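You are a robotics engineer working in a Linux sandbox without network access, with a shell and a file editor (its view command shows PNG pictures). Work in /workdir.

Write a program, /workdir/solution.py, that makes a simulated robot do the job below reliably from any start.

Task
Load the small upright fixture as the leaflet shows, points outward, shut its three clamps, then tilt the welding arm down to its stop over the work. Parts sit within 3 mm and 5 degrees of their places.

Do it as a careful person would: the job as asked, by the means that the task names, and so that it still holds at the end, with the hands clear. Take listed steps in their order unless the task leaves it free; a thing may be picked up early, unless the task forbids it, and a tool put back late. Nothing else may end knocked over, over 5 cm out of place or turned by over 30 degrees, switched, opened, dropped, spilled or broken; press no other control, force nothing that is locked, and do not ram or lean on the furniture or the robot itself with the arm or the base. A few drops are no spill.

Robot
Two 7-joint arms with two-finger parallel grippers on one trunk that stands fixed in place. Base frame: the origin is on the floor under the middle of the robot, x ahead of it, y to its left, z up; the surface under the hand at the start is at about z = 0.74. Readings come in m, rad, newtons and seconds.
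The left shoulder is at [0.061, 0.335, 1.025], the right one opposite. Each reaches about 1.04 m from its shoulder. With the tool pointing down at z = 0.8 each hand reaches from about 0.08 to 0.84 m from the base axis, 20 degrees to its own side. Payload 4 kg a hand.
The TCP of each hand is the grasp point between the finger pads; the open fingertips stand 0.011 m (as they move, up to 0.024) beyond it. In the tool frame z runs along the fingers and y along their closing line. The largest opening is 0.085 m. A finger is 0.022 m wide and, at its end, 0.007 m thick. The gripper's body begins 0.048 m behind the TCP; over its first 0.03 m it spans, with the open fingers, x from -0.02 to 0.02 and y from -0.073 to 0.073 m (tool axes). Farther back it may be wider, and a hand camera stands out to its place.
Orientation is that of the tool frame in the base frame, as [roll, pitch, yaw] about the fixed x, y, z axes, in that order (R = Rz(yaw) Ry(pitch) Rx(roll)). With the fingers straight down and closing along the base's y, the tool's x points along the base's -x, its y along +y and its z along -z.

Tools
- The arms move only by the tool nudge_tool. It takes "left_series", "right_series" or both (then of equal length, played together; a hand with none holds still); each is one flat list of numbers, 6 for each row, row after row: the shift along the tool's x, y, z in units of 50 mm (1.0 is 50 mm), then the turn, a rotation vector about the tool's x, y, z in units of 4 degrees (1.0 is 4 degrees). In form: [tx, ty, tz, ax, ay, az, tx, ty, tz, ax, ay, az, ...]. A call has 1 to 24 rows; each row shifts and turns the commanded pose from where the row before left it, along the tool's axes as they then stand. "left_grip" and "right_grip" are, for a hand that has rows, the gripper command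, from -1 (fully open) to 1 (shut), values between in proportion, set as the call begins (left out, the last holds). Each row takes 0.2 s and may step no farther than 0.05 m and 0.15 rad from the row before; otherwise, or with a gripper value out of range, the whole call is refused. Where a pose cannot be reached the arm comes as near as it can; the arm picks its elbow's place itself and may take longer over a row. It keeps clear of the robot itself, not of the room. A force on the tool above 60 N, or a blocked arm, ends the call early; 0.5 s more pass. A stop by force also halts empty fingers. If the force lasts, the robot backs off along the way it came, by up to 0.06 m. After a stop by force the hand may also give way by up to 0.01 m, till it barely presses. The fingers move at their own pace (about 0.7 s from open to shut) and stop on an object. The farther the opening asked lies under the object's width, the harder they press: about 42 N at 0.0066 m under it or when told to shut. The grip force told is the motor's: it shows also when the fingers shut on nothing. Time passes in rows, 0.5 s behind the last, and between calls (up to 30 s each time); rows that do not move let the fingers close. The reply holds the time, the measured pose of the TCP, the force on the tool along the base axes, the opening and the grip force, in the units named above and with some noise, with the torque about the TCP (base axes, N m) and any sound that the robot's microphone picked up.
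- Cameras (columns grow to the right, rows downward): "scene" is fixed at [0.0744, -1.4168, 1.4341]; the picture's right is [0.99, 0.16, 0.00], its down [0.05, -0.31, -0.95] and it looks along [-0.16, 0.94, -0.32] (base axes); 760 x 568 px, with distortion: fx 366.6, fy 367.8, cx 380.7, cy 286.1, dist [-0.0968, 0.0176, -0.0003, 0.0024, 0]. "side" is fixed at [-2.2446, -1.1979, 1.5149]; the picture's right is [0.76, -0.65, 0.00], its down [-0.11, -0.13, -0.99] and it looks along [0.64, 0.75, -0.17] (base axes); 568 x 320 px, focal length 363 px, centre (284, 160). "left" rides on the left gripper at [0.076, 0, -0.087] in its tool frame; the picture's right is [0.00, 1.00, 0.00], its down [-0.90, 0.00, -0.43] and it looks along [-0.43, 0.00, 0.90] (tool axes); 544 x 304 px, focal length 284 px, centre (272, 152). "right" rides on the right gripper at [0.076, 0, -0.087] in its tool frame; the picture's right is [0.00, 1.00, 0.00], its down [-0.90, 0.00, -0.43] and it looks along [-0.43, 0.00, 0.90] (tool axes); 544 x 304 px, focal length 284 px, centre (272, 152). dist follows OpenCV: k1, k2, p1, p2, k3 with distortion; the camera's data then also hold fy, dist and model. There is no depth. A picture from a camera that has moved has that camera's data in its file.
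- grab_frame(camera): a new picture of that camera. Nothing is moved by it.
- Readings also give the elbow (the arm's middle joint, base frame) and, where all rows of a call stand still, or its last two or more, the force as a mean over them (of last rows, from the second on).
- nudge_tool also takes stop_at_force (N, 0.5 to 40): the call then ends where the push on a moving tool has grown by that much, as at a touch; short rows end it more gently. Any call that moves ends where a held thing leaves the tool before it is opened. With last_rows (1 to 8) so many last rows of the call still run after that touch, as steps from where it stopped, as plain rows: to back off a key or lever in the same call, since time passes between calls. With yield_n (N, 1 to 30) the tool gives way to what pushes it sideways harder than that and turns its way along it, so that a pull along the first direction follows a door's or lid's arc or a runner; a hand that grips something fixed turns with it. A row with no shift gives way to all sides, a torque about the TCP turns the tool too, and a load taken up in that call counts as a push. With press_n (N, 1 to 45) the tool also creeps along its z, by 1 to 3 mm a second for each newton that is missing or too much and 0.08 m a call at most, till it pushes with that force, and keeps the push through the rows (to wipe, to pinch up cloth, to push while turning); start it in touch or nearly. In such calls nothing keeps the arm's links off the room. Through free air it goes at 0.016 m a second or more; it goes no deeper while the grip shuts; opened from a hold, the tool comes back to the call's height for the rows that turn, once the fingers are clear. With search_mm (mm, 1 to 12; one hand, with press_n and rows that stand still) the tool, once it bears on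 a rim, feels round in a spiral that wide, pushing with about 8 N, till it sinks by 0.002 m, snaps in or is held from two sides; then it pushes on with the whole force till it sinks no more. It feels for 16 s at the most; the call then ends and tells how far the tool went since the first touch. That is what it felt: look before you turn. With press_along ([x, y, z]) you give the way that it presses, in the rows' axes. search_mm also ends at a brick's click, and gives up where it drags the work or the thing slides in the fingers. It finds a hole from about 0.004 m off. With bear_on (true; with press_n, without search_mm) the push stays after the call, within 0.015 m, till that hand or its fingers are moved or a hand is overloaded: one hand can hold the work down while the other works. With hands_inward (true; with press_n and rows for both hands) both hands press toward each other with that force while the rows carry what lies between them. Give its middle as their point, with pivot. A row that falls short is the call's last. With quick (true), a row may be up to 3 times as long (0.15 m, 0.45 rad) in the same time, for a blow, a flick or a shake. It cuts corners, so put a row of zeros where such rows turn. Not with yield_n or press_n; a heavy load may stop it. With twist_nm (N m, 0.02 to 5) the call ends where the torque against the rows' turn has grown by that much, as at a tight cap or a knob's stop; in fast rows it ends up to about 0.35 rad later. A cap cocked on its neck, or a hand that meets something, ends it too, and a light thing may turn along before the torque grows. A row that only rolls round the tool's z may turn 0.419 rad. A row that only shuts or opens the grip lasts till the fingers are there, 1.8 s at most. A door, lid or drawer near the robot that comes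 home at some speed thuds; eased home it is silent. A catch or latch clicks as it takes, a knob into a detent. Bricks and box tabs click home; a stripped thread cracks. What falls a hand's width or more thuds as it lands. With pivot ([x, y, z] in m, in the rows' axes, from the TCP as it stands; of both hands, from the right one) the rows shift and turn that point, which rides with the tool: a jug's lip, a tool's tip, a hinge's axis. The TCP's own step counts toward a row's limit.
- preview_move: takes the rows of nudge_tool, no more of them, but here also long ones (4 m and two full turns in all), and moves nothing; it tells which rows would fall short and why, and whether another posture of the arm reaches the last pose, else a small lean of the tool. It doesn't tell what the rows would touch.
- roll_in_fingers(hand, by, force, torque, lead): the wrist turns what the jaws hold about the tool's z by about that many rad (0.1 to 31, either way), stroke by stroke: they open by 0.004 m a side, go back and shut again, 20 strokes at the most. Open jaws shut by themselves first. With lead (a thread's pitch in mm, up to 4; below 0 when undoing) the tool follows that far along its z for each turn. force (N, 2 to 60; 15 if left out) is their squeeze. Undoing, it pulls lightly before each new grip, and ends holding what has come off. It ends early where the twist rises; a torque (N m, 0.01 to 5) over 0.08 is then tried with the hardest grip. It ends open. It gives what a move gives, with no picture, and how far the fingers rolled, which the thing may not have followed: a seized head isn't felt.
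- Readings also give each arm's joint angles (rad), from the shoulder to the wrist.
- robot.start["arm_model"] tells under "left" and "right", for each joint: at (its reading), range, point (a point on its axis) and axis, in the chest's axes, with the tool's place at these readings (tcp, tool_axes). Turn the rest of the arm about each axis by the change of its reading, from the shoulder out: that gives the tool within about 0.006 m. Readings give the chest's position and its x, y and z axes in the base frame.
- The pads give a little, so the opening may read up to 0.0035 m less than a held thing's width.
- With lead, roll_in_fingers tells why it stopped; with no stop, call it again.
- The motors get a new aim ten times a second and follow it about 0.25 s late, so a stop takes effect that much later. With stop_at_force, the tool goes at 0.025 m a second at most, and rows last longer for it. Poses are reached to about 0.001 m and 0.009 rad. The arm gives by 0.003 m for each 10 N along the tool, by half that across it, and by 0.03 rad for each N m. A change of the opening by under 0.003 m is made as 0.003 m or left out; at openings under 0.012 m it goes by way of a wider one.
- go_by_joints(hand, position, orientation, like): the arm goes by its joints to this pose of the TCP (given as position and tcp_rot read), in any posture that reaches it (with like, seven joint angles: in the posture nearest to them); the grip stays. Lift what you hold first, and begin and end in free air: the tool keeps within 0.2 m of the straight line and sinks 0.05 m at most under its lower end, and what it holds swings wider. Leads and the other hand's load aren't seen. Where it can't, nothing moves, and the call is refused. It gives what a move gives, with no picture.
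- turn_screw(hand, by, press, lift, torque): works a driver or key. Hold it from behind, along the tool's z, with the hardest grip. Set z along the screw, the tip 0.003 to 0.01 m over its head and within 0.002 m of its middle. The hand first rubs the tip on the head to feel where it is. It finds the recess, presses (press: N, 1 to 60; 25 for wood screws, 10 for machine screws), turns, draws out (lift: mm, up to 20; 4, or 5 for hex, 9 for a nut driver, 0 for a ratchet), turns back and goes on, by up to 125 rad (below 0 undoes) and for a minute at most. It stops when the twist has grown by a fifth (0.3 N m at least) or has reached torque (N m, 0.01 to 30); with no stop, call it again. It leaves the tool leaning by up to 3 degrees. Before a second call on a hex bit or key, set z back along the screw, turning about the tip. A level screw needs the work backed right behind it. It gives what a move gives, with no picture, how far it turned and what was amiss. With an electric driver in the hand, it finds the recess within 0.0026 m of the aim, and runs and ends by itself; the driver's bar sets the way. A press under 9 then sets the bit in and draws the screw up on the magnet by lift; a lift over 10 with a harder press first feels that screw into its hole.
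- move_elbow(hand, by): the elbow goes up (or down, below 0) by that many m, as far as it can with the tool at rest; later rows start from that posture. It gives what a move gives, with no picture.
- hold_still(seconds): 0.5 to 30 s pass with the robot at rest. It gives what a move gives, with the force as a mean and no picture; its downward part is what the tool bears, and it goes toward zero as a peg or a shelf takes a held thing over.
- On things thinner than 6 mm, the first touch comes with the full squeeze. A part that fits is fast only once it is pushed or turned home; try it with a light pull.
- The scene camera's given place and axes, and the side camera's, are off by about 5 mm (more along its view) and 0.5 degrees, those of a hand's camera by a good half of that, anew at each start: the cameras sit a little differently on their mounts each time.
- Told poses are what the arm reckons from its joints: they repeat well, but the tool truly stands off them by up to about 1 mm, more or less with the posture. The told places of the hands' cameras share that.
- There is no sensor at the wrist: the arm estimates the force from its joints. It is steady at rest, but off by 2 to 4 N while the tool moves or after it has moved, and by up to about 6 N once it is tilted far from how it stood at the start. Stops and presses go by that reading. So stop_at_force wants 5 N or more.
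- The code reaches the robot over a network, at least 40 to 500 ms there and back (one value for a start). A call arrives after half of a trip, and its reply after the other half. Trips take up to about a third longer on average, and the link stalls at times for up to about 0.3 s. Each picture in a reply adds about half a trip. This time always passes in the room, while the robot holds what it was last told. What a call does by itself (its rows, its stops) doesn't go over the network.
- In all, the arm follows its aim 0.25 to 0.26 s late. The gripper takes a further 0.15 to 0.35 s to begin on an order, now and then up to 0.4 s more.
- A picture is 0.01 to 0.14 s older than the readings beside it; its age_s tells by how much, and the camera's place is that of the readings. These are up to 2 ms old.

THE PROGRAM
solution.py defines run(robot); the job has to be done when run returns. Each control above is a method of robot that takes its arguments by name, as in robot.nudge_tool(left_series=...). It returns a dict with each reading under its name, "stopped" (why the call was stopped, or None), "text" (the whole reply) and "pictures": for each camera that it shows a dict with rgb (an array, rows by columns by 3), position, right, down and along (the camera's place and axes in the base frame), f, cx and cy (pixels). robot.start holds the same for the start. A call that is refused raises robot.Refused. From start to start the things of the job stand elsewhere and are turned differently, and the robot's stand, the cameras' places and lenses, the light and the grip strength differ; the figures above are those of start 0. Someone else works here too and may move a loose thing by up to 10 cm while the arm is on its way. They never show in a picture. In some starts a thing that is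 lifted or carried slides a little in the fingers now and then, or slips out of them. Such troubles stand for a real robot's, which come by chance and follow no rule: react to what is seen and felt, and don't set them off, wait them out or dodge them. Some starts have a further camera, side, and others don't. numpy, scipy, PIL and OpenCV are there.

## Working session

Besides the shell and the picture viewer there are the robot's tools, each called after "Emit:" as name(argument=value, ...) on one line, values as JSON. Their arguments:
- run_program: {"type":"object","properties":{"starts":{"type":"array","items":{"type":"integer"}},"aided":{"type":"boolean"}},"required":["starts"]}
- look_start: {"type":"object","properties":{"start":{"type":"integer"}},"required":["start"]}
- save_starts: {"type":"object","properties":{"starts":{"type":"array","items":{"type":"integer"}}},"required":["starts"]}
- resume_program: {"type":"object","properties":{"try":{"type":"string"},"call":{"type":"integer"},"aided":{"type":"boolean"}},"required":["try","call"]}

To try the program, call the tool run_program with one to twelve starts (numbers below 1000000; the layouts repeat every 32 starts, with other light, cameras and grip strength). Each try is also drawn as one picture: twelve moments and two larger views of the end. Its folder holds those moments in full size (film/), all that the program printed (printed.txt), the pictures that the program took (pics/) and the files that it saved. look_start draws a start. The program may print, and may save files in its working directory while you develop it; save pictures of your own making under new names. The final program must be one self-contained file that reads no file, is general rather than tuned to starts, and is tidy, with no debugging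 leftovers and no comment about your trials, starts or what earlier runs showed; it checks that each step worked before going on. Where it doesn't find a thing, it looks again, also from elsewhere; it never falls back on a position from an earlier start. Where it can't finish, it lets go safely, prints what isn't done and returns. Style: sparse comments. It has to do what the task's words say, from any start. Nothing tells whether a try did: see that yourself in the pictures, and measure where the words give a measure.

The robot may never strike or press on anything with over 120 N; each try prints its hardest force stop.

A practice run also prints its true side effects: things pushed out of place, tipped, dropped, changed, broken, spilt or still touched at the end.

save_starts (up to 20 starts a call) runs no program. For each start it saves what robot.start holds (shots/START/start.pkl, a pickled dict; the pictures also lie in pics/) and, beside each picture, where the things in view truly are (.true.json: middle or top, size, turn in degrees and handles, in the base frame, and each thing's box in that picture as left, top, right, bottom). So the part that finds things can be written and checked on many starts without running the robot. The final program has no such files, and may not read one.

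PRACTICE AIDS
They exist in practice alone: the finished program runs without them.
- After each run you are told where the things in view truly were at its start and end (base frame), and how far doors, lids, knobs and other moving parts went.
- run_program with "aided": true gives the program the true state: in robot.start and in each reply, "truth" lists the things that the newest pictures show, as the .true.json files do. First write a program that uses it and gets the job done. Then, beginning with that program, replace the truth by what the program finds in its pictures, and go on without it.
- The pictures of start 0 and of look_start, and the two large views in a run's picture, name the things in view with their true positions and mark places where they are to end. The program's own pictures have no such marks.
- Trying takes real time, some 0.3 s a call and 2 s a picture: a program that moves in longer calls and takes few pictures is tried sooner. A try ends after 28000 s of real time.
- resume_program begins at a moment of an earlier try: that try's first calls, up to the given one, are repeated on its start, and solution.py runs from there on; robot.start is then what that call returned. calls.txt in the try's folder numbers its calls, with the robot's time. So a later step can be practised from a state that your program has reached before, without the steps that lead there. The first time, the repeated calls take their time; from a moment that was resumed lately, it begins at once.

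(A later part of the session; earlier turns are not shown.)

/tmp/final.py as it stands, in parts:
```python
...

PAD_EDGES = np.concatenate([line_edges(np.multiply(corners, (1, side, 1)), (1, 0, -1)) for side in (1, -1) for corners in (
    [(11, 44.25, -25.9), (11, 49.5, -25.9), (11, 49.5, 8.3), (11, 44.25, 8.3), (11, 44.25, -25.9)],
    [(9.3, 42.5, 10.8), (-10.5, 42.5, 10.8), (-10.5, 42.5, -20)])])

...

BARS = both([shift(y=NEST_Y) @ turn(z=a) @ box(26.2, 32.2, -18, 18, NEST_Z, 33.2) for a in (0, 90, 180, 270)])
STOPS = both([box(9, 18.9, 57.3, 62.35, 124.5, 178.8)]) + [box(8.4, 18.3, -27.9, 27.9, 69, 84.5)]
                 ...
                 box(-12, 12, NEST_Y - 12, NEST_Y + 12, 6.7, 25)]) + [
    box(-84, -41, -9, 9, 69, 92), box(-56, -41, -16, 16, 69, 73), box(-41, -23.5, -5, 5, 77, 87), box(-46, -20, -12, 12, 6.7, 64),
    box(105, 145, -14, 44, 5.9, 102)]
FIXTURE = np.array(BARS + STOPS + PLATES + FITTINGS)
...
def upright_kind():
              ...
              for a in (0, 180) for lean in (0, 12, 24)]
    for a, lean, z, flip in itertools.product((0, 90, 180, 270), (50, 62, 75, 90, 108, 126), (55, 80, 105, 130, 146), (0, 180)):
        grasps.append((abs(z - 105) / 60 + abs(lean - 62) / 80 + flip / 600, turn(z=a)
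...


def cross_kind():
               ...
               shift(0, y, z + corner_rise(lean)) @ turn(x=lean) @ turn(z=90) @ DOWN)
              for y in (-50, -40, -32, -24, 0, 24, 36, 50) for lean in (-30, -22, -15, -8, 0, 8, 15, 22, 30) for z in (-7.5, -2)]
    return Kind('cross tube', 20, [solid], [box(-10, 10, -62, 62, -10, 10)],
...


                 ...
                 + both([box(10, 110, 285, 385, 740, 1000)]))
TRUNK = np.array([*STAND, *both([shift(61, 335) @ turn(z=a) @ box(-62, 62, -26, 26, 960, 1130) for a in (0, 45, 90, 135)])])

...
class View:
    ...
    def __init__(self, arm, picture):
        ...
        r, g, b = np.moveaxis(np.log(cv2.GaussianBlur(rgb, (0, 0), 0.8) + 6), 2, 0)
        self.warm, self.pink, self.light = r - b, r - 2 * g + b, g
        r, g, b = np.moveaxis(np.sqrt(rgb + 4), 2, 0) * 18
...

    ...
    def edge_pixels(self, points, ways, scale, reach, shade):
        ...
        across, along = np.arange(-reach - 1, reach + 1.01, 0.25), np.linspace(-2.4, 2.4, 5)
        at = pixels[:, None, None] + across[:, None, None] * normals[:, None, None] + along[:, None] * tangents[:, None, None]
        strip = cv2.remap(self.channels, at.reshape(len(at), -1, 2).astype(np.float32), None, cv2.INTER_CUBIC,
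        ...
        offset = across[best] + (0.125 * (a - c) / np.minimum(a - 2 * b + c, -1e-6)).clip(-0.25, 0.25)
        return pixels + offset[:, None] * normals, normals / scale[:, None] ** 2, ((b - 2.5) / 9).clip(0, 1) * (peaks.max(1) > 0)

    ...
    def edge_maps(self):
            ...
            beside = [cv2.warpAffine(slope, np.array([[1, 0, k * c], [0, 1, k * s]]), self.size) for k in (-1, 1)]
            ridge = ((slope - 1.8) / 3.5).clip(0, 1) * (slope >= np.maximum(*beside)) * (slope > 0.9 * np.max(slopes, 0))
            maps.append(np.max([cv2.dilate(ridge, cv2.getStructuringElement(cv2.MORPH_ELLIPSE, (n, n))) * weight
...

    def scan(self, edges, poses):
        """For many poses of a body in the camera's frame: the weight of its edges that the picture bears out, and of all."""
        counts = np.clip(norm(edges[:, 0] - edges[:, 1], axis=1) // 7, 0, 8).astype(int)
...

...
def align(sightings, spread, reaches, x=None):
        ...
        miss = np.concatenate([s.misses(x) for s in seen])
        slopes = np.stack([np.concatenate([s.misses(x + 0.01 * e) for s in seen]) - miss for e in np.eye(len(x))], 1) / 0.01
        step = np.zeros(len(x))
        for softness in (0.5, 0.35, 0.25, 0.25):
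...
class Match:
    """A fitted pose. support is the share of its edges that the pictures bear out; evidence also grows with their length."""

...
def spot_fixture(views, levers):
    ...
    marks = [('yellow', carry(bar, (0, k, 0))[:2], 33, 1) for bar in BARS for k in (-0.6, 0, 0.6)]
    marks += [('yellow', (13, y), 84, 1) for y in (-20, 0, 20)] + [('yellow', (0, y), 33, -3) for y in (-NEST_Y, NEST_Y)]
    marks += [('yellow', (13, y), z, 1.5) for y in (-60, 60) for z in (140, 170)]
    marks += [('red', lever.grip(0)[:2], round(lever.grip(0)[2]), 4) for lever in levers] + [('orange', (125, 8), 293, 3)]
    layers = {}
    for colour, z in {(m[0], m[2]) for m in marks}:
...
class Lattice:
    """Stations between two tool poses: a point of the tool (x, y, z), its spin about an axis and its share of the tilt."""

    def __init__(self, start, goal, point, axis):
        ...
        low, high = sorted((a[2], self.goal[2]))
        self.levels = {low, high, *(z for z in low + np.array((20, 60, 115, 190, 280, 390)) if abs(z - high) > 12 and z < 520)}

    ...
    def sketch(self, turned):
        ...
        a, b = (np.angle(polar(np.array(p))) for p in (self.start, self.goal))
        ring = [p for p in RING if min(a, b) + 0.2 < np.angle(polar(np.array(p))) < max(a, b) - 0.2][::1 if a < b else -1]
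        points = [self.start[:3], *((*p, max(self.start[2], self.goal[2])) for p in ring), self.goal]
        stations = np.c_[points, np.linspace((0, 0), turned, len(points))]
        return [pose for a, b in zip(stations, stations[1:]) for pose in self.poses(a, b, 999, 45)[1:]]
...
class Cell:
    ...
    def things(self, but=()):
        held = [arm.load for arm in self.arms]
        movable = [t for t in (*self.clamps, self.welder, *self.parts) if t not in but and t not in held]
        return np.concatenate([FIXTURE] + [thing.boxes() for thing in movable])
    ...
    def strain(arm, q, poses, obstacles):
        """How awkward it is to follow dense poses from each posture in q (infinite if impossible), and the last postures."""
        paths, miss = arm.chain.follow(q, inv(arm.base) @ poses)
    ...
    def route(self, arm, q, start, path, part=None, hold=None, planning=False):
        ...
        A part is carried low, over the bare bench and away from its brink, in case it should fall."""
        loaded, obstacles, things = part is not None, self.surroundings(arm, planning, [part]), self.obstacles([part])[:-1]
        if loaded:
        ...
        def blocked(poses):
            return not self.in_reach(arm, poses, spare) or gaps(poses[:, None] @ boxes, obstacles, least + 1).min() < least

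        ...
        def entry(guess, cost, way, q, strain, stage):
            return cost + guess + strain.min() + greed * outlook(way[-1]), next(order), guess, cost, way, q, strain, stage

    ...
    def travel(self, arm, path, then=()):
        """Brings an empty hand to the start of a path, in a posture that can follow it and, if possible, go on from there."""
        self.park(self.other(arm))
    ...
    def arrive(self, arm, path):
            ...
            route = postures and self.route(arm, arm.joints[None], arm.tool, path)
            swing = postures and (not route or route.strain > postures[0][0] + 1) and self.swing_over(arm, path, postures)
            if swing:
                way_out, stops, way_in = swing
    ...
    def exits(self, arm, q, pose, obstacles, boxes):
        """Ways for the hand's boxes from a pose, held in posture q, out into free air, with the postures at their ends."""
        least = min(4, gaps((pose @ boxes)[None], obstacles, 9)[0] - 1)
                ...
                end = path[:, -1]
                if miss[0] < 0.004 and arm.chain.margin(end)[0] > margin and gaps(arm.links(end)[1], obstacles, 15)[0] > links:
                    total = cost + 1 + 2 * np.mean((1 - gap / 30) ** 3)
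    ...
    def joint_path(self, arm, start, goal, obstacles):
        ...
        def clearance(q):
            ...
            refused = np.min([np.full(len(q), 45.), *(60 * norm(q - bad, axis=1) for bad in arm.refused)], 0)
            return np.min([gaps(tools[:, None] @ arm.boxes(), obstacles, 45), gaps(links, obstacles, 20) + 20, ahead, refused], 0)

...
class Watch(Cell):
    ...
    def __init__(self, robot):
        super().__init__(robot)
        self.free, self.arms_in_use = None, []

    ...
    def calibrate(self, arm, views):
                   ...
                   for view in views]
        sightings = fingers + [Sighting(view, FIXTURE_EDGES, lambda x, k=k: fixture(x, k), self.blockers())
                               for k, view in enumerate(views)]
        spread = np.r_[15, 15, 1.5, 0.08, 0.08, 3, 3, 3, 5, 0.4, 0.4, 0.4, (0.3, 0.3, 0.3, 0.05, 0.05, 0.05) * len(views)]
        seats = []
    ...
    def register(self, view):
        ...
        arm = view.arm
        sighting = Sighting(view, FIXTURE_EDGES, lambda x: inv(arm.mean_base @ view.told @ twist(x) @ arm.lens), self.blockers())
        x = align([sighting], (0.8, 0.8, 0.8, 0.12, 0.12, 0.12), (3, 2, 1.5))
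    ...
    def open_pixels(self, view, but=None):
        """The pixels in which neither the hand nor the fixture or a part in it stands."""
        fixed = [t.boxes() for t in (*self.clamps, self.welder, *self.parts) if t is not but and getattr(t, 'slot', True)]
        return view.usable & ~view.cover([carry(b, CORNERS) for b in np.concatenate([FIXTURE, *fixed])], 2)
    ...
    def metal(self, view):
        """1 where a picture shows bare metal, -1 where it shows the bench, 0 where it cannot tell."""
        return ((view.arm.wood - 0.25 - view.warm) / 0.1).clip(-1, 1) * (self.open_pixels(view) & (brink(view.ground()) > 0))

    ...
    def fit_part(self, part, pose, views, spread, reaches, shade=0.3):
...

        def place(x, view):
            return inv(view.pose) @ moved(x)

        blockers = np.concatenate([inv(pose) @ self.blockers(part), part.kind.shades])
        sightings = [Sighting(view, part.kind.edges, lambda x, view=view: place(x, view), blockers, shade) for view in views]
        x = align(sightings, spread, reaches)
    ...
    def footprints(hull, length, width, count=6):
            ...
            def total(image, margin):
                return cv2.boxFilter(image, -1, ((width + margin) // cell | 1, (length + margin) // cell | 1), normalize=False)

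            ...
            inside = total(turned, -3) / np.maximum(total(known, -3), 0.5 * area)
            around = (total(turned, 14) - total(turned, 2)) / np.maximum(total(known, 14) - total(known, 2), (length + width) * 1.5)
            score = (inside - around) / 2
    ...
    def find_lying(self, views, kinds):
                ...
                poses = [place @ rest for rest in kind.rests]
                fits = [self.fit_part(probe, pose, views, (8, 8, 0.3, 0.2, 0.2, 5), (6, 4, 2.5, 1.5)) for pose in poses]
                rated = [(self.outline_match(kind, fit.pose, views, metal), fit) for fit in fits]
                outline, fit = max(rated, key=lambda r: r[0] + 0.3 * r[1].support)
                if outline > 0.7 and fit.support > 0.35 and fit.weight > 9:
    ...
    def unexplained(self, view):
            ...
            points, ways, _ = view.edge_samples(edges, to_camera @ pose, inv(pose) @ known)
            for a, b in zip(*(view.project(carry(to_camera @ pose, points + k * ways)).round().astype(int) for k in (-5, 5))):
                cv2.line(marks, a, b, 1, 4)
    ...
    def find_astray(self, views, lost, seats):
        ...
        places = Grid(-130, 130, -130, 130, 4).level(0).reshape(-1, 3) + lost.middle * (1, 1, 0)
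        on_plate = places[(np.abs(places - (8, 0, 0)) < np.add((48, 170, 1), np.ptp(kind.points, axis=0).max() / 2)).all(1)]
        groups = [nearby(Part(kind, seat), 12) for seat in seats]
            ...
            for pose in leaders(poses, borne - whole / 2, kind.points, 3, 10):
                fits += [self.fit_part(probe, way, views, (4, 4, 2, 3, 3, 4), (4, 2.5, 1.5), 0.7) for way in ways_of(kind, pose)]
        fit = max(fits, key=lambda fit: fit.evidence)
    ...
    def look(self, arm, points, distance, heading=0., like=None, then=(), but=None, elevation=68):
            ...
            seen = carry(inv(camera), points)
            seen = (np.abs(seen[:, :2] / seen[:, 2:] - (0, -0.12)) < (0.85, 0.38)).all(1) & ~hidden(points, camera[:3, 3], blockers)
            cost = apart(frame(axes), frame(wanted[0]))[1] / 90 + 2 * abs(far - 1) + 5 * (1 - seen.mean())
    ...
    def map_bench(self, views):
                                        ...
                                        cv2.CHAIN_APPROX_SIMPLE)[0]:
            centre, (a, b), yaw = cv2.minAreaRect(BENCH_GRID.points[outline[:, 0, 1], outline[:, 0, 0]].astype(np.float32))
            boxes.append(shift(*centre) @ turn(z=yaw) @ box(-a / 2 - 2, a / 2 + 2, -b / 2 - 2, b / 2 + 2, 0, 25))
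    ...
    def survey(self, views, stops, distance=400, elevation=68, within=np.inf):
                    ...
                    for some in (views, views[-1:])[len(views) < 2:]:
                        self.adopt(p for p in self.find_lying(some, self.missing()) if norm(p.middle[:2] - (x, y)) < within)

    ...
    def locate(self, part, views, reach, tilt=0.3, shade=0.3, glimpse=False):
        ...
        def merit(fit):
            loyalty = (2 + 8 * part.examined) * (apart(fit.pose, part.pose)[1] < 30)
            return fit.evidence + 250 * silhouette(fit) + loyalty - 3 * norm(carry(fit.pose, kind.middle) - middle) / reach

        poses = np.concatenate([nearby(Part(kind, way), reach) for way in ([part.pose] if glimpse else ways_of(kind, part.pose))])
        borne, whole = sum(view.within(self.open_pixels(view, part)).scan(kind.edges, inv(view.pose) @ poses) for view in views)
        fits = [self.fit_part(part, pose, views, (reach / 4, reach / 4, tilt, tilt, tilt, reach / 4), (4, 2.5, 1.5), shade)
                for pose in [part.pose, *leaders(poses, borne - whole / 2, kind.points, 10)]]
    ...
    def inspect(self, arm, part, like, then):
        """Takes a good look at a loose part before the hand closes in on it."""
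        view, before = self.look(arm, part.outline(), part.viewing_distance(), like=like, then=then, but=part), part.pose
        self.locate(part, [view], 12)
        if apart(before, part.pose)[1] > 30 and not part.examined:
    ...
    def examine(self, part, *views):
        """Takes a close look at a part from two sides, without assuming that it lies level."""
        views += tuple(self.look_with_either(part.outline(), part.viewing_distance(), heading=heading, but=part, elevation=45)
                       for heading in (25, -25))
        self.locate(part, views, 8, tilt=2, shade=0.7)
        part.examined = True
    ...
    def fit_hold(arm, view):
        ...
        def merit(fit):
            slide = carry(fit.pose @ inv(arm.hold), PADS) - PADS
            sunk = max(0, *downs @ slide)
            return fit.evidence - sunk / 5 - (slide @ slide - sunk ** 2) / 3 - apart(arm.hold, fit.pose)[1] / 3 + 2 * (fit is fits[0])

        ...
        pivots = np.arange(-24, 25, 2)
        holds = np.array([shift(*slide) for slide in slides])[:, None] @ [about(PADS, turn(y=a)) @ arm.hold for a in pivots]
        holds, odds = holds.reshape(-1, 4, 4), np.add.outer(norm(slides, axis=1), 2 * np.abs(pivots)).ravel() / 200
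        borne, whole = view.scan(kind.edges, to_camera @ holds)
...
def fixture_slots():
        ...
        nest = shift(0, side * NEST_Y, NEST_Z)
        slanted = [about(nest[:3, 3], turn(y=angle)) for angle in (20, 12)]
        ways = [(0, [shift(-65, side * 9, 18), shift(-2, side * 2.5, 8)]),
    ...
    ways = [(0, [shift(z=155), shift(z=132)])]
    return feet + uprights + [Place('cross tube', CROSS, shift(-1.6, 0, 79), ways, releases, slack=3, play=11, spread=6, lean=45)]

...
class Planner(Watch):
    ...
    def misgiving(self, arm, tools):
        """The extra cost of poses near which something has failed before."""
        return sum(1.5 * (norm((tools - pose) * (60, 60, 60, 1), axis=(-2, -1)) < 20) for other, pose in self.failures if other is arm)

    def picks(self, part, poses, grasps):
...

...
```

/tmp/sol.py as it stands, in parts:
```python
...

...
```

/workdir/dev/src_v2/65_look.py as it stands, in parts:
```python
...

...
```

```bash
cd /workdir && cp /tmp/final.py /tmp/final_before.py && cat > /tmp/wrap.py <<'E'
import sys; sys.path.insert(0,'/workdir/dev')
from sub import sub
def br(f, before, after, col):
    """break between two snippets; the second goes on a new line at the column of a marker (or a number)"""
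    p='/workdir/dev/src/'+f; s=open(p).read(); key=before+' '+after
    assert s.count(key)==1,(f,key,s.count(key))
    i=s.index(key); ls=s.rfind('\n',0,i)+1
    n=col if isinstance(col,int) else s.index(col,ls)-ls
    open(p,'w').write(s.replace(key,before+'\n'+' '*n+after))
f='20_model.py'
sub(f,'''PAD_EDGES = np.concatenate([line_edges(np.multiply(corners, (1, side, 1)), (1, 0, -1)) for side in (1, -1) for corners in (
    [(11, 44.25, -25.9), (11, 49.5, -25.9), (11, 49.5, 8.3), (11, 44.25, 8.3), (11, 44.25, -25.9)],
    [(9.3, 42.5, 10.8), (-10.5, 42.5, 10.8), (-10.5, 42.5, -20)])])''','''PAD_OUTLINES = ([(11, 44.25, -25.9), (11, 49.5, -25.9), (11, 49.5, 8.3), (11, 44.25, 8.3), (11, 44.25, -25.9)],
                [(9.3, 42.5, 10.8), (-10.5, 42.5, 10.8), (-10.5, 42.5, -20)])
PAD_EDGES = np.concatenate([line_edges(np.multiply(corners, (1, side, 1)), (1, 0, -1))
                            for side in (1, -1) for corners in PAD_OUTLINES])''')
sub(f,''' box(-46, -20, -12, 12, 6.7, 64),
    box(105,''','''
    box(-46, -20, -12, 12, 6.7, 64), box(105,''')
f='25_parts.py'
br(f,'(50, 62, 75, 90, 108, 126),','(55, 80',"(0, 90, 180, 270)")
br(f,'(-30, -22, -15, -8, 0, 8, 15, 22, 30)','for z in',14)
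br('30_arm.py','box(-62, 62, -26, 26, 960, 1130)','for a in','shift(61')
f='40_see.py'
sub(f,'''self.warm, self.pink, self.light = r - b, r - 2 * g + b, g''','''self.warm, self.pink = r - b, r - 2 * g + b''')
sub(f,'''        at = pixels[:, None, None] + across[:, None, None] * normals[:, None, None] + along[:, None] * tangents[:, None, None]''',
'''        at = (pixels[:, None, None] + across[:, None, None] * normals[:, None, None]
              + along[:, None] * tangents[:, None, None])''')
sub(f,'''        return pixels + offset[:, None] * normals, normals / scale[:, None] ** 2, ((b - 2.5) / 9).clip(0, 1) * (peaks.max(1) > 0)''',
'''        weights = ((b - 2.5) / 9).clip(0, 1) * (peaks.max(1) > 0)
        return pixels + offset[:, None] * normals, normals / scale[:, None] ** 2, weights''')
sub(f,'''            ridge = ((slope - 1.8) / 3.5).clip(0, 1) * (slope >= np.maximum(*beside)) * (slope > 0.9 * np.max(slopes, 0))''',
'''            crest = (slope >= np.maximum(*beside)) & (slope > 0.9 * np.max(slopes, 0))
            ridge = ((slope - 1.8) / 3.5).clip(0, 1) * crest''')
sub(f,"For many poses of a body in the camera's frame: the weight of its edges that the picture bears out, and of all.","For many poses of a body in the camera's frame: the weight of the edges that are borne out, and of all.")
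sub(f,'''        slopes = np.stack([np.concatenate([s.misses(x + 0.01 * e) for s in seen]) - miss for e in np.eye(len(x))], 1) / 0.01''',
'''        slopes = np.stack([np.concatenate([s.misses(x + 0.01 * e) for s in seen]) - miss
                           for e in np.eye(len(x))], 1) / 0.01''')
sub(f,"A fitted pose. support is the share of its edges that the pictures bear out; evidence also grows with their length.","A fitted pose. support is the share of its edges that are borne out; evidence also grows with their length.")
sub(f,"for y in (-20, 0, 20)] + [('yellow', (0, y)","for y in (-20, 0, 20)]\n    marks += [('yellow', (0, y)")
sub(f,"for lever in levers] + [('orange'","for lever in levers]\n    marks += [('orange'")
f='50_plan.py'
sub(f,"Stations between two tool poses: a point of the tool (x, y, z), its spin about an axis and its share of the tilt.","Stations between two tool poses: where a point of the tool is, its spin about an axis, its share of the tilt.")
sub(f,'''        self.levels = {low, high, *(z for z in low + np.array((20, 60, 115, 190, 280, 390)) if abs(z - high) > 12 and z < 520)}''',
'''        steps = low + np.array((20, 60, 115, 190, 280, 390))
        self.levels = {low, high, *(z for z in steps if abs(z - high) > 12 and z < 520)}''')
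sub(f,'''< max(a, b) - 0.2][::1 if a < b else -1]
        points = [self.start[:3], *((*p, max(self.start[2], self.goal[2])) for p in ring), self.goal]''','''< max(a, b) - 0.2]
        height = max(self.start[2], self.goal[2])
        points = [self.start[:3], *((*p, height) for p in ring[::1 if a < b else -1]), self.goal]''')
sub(f,"How awkward it is to follow dense poses from each posture in q (infinite if impossible), and the last postures.","How awkward dense poses are to follow from each posture in q (infinite if impossible), and the last ones.")
sub(f,'''        loaded, obstacles, things = part is not None, self.surroundings(arm, planning, [part]), self.obstacles([part])[:-1]''',
'''        obstacles, things = self.surroundings(arm, planning, [part]), self.obstacles([part])[:-1]
        loaded = part is not None''')
sub(f,'''            return not self.in_reach(arm, poses, spare) or gaps(poses[:, None] @ boxes, obstacles, least + 1).min() < least''',
'''            return (not self.in_reach(arm, poses, spare)
                    or gaps(poses[:, None] @ boxes, obstacles, least + 1).min() < least)''')
sub(f,'''            return cost + guess + strain.min() + greed * outlook(way[-1]), next(order), guess, cost, way, q, strain, stage''',
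'''            total = cost + guess + strain.min() + greed * outlook(way[-1])
            return total, next(order), guess, cost, way, q, strain, stage''')
sub(f,"Brings an empty hand to the start of a path, in a posture that can follow it and, if possible, go on from there.","Brings an empty hand to the start of a path, in a posture that can follow it and, if possible, go on.")
sub(f,'''            swing = postures and (not route or route.strain > postures[0][0] + 1) and self.swing_over(arm, path, postures)
            if swing:''','''            awkward = postures and (not route or route.strain > postures[0][0] + 1)
            if awkward and (swing := self.swing_over(arm, path, postures)):''')
sub(f,"Ways for the hand's boxes from a pose, held in posture q, out into free air, with the postures at their ends.","Ways for the hand's boxes from a pose, held in posture q, out into free air, with their last postures.")
sub(f,'''                if miss[0] < 0.004 and arm.chain.margin(end)[0] > margin and gaps(arm.links(end)[1], obstacles, 15)[0] > links:''',
'''                if (miss[0] < 0.004 and arm.chain.margin(end)[0] > margin
                        and gaps(arm.links(end)[1], obstacles, 15)[0] > links):''')
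sub(f,'''            return np.min([gaps(tools[:, None] @ arm.boxes(), obstacles, 45), gaps(links, obstacles, 20) + 20, ahead, refused], 0)''',
'''            hand = gaps(tools[:, None] @ arm.boxes(), obstacles, 45)
            return np.min([hand, gaps(links, obstacles, 20) + 20, ahead, refused], 0)''')
f='60_watch.py'
br(f,'3, 3, 5, 0.4, 0.4, 0.4,','(0.3, 0.3','15, 15')
br(f,'@ twist(x) @ arm.lens),','self.blockers())','view, FIXTURE')
br(f,'for t in (*self.clamps, self.welder, *self.parts)',"if t is not but and",'t.boxes()')
sub(f,'''        return ((view.arm.wood - 0.25 - view.warm) / 0.1).clip(-1, 1) * (self.open_pixels(view) & (brink(view.ground()) > 0))''',
'''        telling = self.open_pixels(view) & (brink(view.ground()) > 0)
        return ((view.arm.wood - 0.25 - view.warm) / 0.1).clip(-1, 1) * telling''')
sub(f,'''        def place(x, view):
            return inv(view.pose) @ moved(x)''','''        def place(view, x):
            return inv(view.pose) @ moved(x)''')
sub(f,"lambda x, view=view: place(x, view), blockers","partial(place, view), blockers")
sub(f,'''                return cv2.boxFilter(image, -1, ((width + margin) // cell | 1, (length + margin) // cell | 1), normalize=False)''',
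'''                window = ((width + margin) // cell | 1, (length + margin) // cell | 1)
                return cv2.boxFilter(image, -1, window, normalize=False)''')
sub(f,'''            around = (total(turned, 14) - total(turned, 2)) / np.maximum(total(known, 14) - total(known, 2), (length + width) * 1.5)''',
'''            ring = np.maximum(total(known, 14) - total(known, 2), (length + width) * 1.5)
            around = (total(turned, 14) - total(turned, 2)) / ring''')
sub(f,'''            for a, b in zip(*(view.project(carry(to_camera @ pose, points + k * ways)).round().astype(int) for k in (-5, 5))):''',
'''            ends = [view.project(carry(to_camera @ pose, points + k * ways)).round().astype(int) for k in (-5, 5)]
            for a, b in zip(*ends):''')
sub(f,'''        on_plate = places[(np.abs(places - (8, 0, 0)) < np.add((48, 170, 1), np.ptp(kind.points, axis=0).max() / 2)).all(1)]''',
'''        overhang = np.ptp(kind.points, axis=0).max() / 2
        on_plate = places[(np.abs(places - (8, 0, 0)) < np.add((48, 170, 1), overhang)).all(1)]''')
br(f,'(4, 2.5, 1.5), 0.7)','for way in ways_of','self.fit_part')
f='65_look.py'
sub(f,'''            seen = (np.abs(seen[:, :2] / seen[:, 2:] - (0, -0.12)) < (0.85, 0.38)).all(1) & ~hidden(points, camera[:3, 3], blockers)''',
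'''            framed = (np.abs(seen[:, :2] / seen[:, 2:] - (0, -0.12)) < (0.85, 0.38)).all(1)
            seen = framed & ~hidden(points, camera[:3, 3], blockers)''')
sub(f,'''            centre, (a, b), yaw = cv2.minAreaRect(BENCH_GRID.points[outline[:, 0, 1], outline[:, 0, 0]].astype(np.float32))''',
'''            columns, rows = outline[:, 0].T
            centre, (a, b), yaw = cv2.minAreaRect(BENCH_GRID.points[rows, columns].astype(np.float32))''')
sub(f,'''                        self.adopt(p for p in self.find_lying(some, self.missing()) if norm(p.middle[:2] - (x, y)) < within)''',
'''                        found = self.find_lying(some, self.missing())
                        self.adopt(part for part in found if norm(part.middle[:2] - (x, y)) < within)''')
sub(f,'''            return fit.evidence + 250 * silhouette(fit) + loyalty - 3 * norm(carry(fit.pose, kind.middle) - middle) / reach''',
'''            distance = norm(carry(fit.pose, kind.middle) - middle)
            return fit.evidence + 250 * silhouette(fit) + loyalty - 3 * distance / reach''')
sub(f,'''        poses = np.concatenate([nearby(Part(kind, way), reach) for way in ([part.pose] if glimpse else ways_of(kind, part.pose))])
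        borne, whole = sum(view.within(self.open_pixels(view, part)).scan(kind.edges, inv(view.pose) @ poses) for view in views)
        fits = [self.fit_part(part, pose, views, (reach / 4, reach / 4, tilt, tilt, tilt, reach / 4), (4, 2.5, 1.5), shade)''',
'''        ways = [part.pose] if glimpse else ways_of(kind, part.pose)
        poses = np.concatenate([nearby(Part(kind, way), reach) for way in ways])
        borne, whole = sum(view.within(self.open_pixels(view, part)).scan(kind.edges, inv(view.pose) @ poses)
                           for view in views)
        spread = (reach / 4, reach / 4, tilt, tilt, tilt, reach / 4)
        fits = [self.fit_part(part, pose, views, spread, (4, 2.5, 1.5), shade)''')
sub(f,'''        view, before = self.look(arm, part.outline(), part.viewing_distance(), like=like, then=then, but=part), part.pose
''','''        view = self.look(arm, part.outline(), part.viewing_distance(), like=like, then=then, but=part)
        before = part.pose
''')
sub(f,'''        views += tuple(self.look_with_either(part.outline(), part.viewing_distance(), heading=heading, but=part, elevation=45)
                       for heading in (25, -25))
        self.locate(part, views, 8, tilt=2, shade=0.7)''','''        look = partial(self.look_with_either, part.outline(), part.viewing_distance(), but=part, elevation=45)
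        self.locate(part, [*views, look(heading=25), look(heading=-25)], 8, tilt=2, shade=0.7)''')
sub(f,'''            sunk = max(0, *downs @ slide)
            return fit.evidence - sunk / 5 - (slide @ slide - sunk ** 2) / 3 - apart(arm.hold, fit.pose)[1] / 3 + 2 * (fit is fits[0])''',
'''            sunk, pivot = max(0, *downs @ slide), apart(arm.hold, fit.pose)[1]
            return fit.evidence - sunk / 5 - (slide @ slide - sunk ** 2) / 3 - pivot / 3 + 2 * (fit is fits[0])''')
sub(f,'''        holds = np.array([shift(*slide) for slide in slides])[:, None] @ [about(PADS, turn(y=a)) @ arm.hold for a in pivots]
        holds, odds = holds.reshape(-1, 4, 4), np.add.outer(norm(slides, axis=1), 2 * np.abs(pivots)).ravel() / 200''',
'''        turned = [about(PADS, turn(y=a)) @ arm.hold for a in pivots]
        holds = (np.array([shift(*slide) for slide in slides])[:, None] @ turned).reshape(-1, 4, 4)
        odds = np.add.outer(norm(slides, axis=1), 2 * np.abs(pivots)).ravel() / 200''')
f='70_handle.py'
sub(f,'''    return feet + uprights + [Place('cross tube', CROSS, shift(-1.6, 0, 79), ways, releases, slack=3, play=11, spread=6, lean=45)]''',
'''    shelf = Place('cross tube', CROSS, shift(-1.6, 0, 79), ways, releases, slack=3, play=11, spread=6, lean=45)
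    return [*feet, *uprights, shelf]''')
br(f,'axis=(-2, -1)) < 20)','for other, pose','1.5 *')
sub(f,'''        tools = poses[:, None] @ grasps
        costs = self.stretch(tools, 68 if part.kind is FOOT else 53)
        able = np.isfinite(costs).any(2)
        costs[able] += self.cramp(part, tools[able], lambda t: (t, backed(t, CLEAR / 2), backed(t, CLEAR), shift(z=LIFT) @ t),
                                  part.kind.width + 14, 1.2)[:, None]''','''        def steps(tools):
            return tools, backed(tools, CLEAR / 2), backed(tools, CLEAR), shift(z=LIFT) @ tools

        tools = poses[:, None] @ grasps
        costs = self.stretch(tools, 68 if part.kind is FOOT else 53)
        able = np.isfinite(costs).any(2)
        costs[able] += self.cramp(part, tools[able], steps, part.kind.width + 14, 1.2)[:, None]''')
br(f,'turn(*angle * axis)) @ part.pose','for angle in','shift(z=kind')
br(f,'for s in kind.symmetries),','key=lambda r','(rest @ s')
sub(f,"The first transfer on a part's way to its slot, with regrips if need be. Without a slot it is just set down.","The first transfer on a part's way to its slot, with regrips if need be. Without a slot it is set aside.")
sub(f,'''            return cheapest(grasps[some], first[None, some], *self.puts(part, self.spots(part, part.middle), grasps[some]))''',
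'''            aside = self.spots(part, part.middle)
            return cheapest(grasps[some], first[None, some], *self.puts(part, aside, grasps[some]))''')
sub(f,'''The first transfer of the best chain, if that costs less than a bound. Spots come first both in picks and in stations;
        then follows the part's own pose in picks, and the goals in stations. Chains are tried out in the order of their
        guessed costs, and what one trial shows corrects the guesses for similar transfers.''','''The first transfer of the best chain, if that costs less than a bound. Spots come first both in picks and in
        stations; then follows the part's own pose in picks, and the goals in stations. Chains are tried out in the
        order of their guessed costs, and what one trial shows corrects the guesses for similar transfers.''')
sub(f,'''        poses, nodes = np.r_[releases[:start], [pose]], np.where(np.arange(len(stations)) < start, np.arange(len(stations)), -1)''',
'''        poses, nodes = np.r_[releases[:start], [pose]], np.r_[np.arange(start), np.full(len(stations) - start, -1)]''')
sub(f,'''                turning = np.degrees(np.arccos(((releases[:, :3, :3] * poses[k, :3, :3]).sum((1, 2)) / 2 - 0.5).clip(-1, 1)))''',
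'''                cosine = (releases[:, :3, :3] * poses[k, :3, :3]).sum((1, 2)) / 2 - 0.5
                turning = np.degrees(np.arccos(cosine.clip(-1, 1)))''')
sub(f,'''                    best = [n for n in np.argpartition(total, min(count, total.size - 1))[:count] if np.isfinite(total[n])]
                    edges += [(k, *divmod(n, len(grasps)), arm, guess[..., arm].flat[n]) for n in best]''',
'''                    best = np.argpartition(total, min(count, total.size - 1))[:count]
                    edges += [(k, *divmod(n, len(grasps)), arm, guess[..., arm].flat[n])
                              for n in best if np.isfinite(total[n])]''')
sub(f,'''                chain.append(np.where(source == (target[chain[-1]] if chain else start), doubted + to_go[target], np.inf).argmin())''',
'''                onward = source == (target[chain[-1]] if chain else start)
                chain.append(np.where(onward, doubted + to_go[target], np.inf).argmin())''')
br(f,'grasps[grasp[e]], poses[source[e]] @ grasps[grasp[e]],','*stations','self.arms_in_use')
sub(f,'''            likeness = np.exp(-sum(((traits[k] - traits[k][e]) ** 2).sum(1) for k in causes)) * (arm == arm[e]) * (stage <= stage[e])''',
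'''            likeness = np.exp(-sum(((traits[k] - traits[k][e]) ** 2).sum(1) for k in causes))
            likeness *= (arm == arm[e]) & (stage <= stage[e])''')
sub(f,'''        return gap.min() > min(3, gap[0] - 1, gap[-1] - 1) and self.least_strain(arm, [*plan.route, *plan.path], True) < np.inf''',
'''        clear = gap.min() > min(3, gap[0] - 1, gap[-1] - 1)
        return clear and self.least_strain(arm, [*plan.route, *plan.path], from_here=True) < np.inf''')
f='80_job.py'
br(f,'is slot.kind and not p.slot),','key=lambda p','(p for p')
sub(f,"if slot.kind is UPRIGHT] + [(part, slot) for part in loose]","if slot.kind is UPRIGHT]\n            wishes += [(part, slot) for part in loose]")
br(f,'2 * slot.kind.middle - (15, 0, 0)])','for slot in self.slots','carry(slot')
sub(f,'''                way = -np.sign(lever.hinge[1, 3])
                paths += [(abs(lean - 12) / 40 + abs(share - 0.7) + flip / 300,
                           [tool(carry(lever.pose(a), (46, -20, 0)) - (0, 0, 10), lean, flip + way * share * (a + 10)) for a in angles])''',
'''                arc = [carry(lever.pose(a), (46, -20, 0)) - (0, 0, 10) for a in angles]
                way = -np.sign(lever.hinge[1, 3])
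                paths += [(abs(lean - 12) / 40 + abs(share - 0.7) + flip / 300,
                           [tool(p, lean, flip + way * share * (a + 10)) for p, a in zip(arc, angles)])''')
sub(f,'''        borne = 19 < arm.width < 30 and (arm.move(path[2:-1], step=5, touch=20) or arm.move(path[-1:], step=2, touch=11))
''','''        gripped = 19 < arm.width < 30
        borne = gripped and (arm.move(path[2:-1], step=5, touch=20) or arm.move(path[-1:], step=2, touch=11))
''')
sub(f,'''    print('Not done: ' + ', '.join(left) + '.' if left else 'The fixture is loaded and clamped, the welding arm is down.')''',
'''    print(f"Not done: {', '.join(left)}." if left else 'The fixture is loaded and clamped, the welding arm is down.')''')
E
python /tmp/wrap.py && python dev/build.py final out=/tmp/final.py && python dev/lint.py /tmp/final.py; grep -nE '^.{121,}$' /tmp/final.py; grep -n "\.light" -r dev/*.py | head -3; grep -nE "\blog\(|\.tag|DEV|truth|pickle" /tmp/final.py
```

```text
/tmp/final.py 2260 lines
once: []
undefined: set()
attrs never read: set()
long: 0
630:        r, g, b = np.moveaxis(np.log(cv2.GaussianBlur(rgb, (0, 0), 0.8) + 6), 2, 0)
```

```bash
cd /workdir && python - <<'E'
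import sys; sys.path.insert(0,'dev')
from sub import sub
sub('60_watch.py',"""        fit = max(fits, key=lambda fit: fit.evidence)
        log('   astray', pp(fit.pose), round(fit.support, 2), sorted(round(f.evidence) for f in fits)[::-1][:12])  # DEV
        return [Part(kind, fit.pose)] if fit.evidence > 3 else []""","""        best = heapq.nlargest(1, fits, key=lambda fit: fit.evidence)
        log('   astray', [(pp(fit.pose), round(fit.support, 2)) for fit in best], sorted(round(f.evidence) for f in fits)[::-1][:12])  # DEV
        return [Part(kind, fit.pose) for fit in best if fit.evidence > 3]""")
E
cat dev/tpush.py; python dev/build.py; python dev/build.py out=/tmp/sol.py; export OMP_NUM_THREADS=1 OPENBLAS_NUM_THREADS=1 NOBUILD=1; timeout 270 python -W ignore dev/fake.py 3; timeout 200 python -W ignore dev/fake.py 18
```

```text
# can a pushed part be taken hold of?  tpush.py n layouts...
import sys; sys.path.insert(0,'/workdir/dev')
from tplan import *
sol._LOG[0]=open('/dev/null','w')
def pushed(j,p,rng):
    for _ in range(200):
        d,a=rng.uniform(40,100),rng.uniform(0,2*np.pi); q=Part(p.kind,shift(d*np.cos(a),d*np.sin(a))@p.pose)
        if brink(q.middle)>25 and gaps(q.boxes()[None],j.obstacles([p])[:-1],9)[0]>3: return q.pose
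def able(j,p):
    costs,grasps=p.kind.every_grasp(); pose,first=j.stance(p,grasps); first=first+costs[:,None]
    for n in np.argsort(first.ravel())[:25]:
        g,a=divmod(n,2)
        if not np.isfinite(first[g,a]): break
        t=Transfer(j.arms_in_use[a],grasps[g],pose@grasps[g],None,None,None)
        if j.accessible(p,t): return first[g,a]
    return np.inf
if __name__=='__main__':
  N={}
  for st in map(int,sys.argv[2:]):
    rng=np.random.default_rng(st)
    j,_,_=state(st,0)
    for a in j.arms: j.park(a)
    for kind,filled in ((FOOT,0),(UPRIGHT,2),(CROSS,4))[:int(os.environ.get("KINDS",3))]:
        for slot in j.slots[:filled]:
            if not slot.part:
                p=min((p for p in j.parts if p.kind is slot.kind and not p.slot),key=lambda p:j.remoteness(p,slot)); p.pose=slot.pose; slot.take(p)
        for p in [p for p in j.parts if p.kind is kind]:
            home=p.pose
            for _ in range(int(sys.argv[1])):
                p.pose=home; pose=pushed(j,p,rng)
                if pose is None: continue
                p.pose=pose; c=able(j,p); N.setdefault(kind.name,[]).append(c)
                if not np.isfinite(c): print(st,kind.name,p.middle[:2].round(),round(math.degrees(math.atan2(*(p.pose[1::-1,0 if kind is FOOT else 2 if kind is UPRIGHT else 1]))))%180,'gap',gaps(p.boxes()[None],j.obstacles([p])[:-1],50).round(),flush=True)
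            p.pose=home
  print({k:(len(v),int(np.isinf(v).sum())) for k,v in N.items()})
/workdir/solution.py 2366 lines
/tmp/sol.py 2366 lines
3 parts 5 t=821 calls=337 swings=34 pics=90 cpu=75 l> l> r> r_ r> r> l_ l_ l> l> l_ l_ l> l> l> l> 
18 parts 5 t=893 calls=358 swings=34 pics=99 cpu=82 r> r> r_ r_ l> l> r_ r_ r> r> r_ r_ r> r> r_ r_ r> r> 
```

```bash
cd /workdir && grep -n "locate" dev/fake.py dev/tplan.py
```

```text
dev/fake.py:54:    def locate(s,*a,**k): pass
```

```bash
cd /workdir && sed -i 's/def locate(s,\*a,\*\*k): pass/def locate(s,*a,**k): return True/' dev/fake.py; export OMP_NUM_THREADS=1 OPENBLAS_NUM_THREADS=1 NOBUILD=1; (timeout 270 python -W ignore dev/fake.py 3 & timeout 200 python -W ignore dev/fake.py 18; wait); cp /tmp/sol.py /tmp/sol_keep.py; (nohup timeout 1500 python -W ignore dev/tpush.py 6 $(seq 0 21) > /tmp/tpush.txt 2>&1 &)
```

```text
3 parts 5 t=563 calls=231 swings=26 pics=54 cpu=40 l> r> l_ l> l_ l> l> 
18 parts 5 t=660 calls=272 swings=30 pics=63 cpu=44 r> r_ l> r_ r> r_ r> r_ r> 
```

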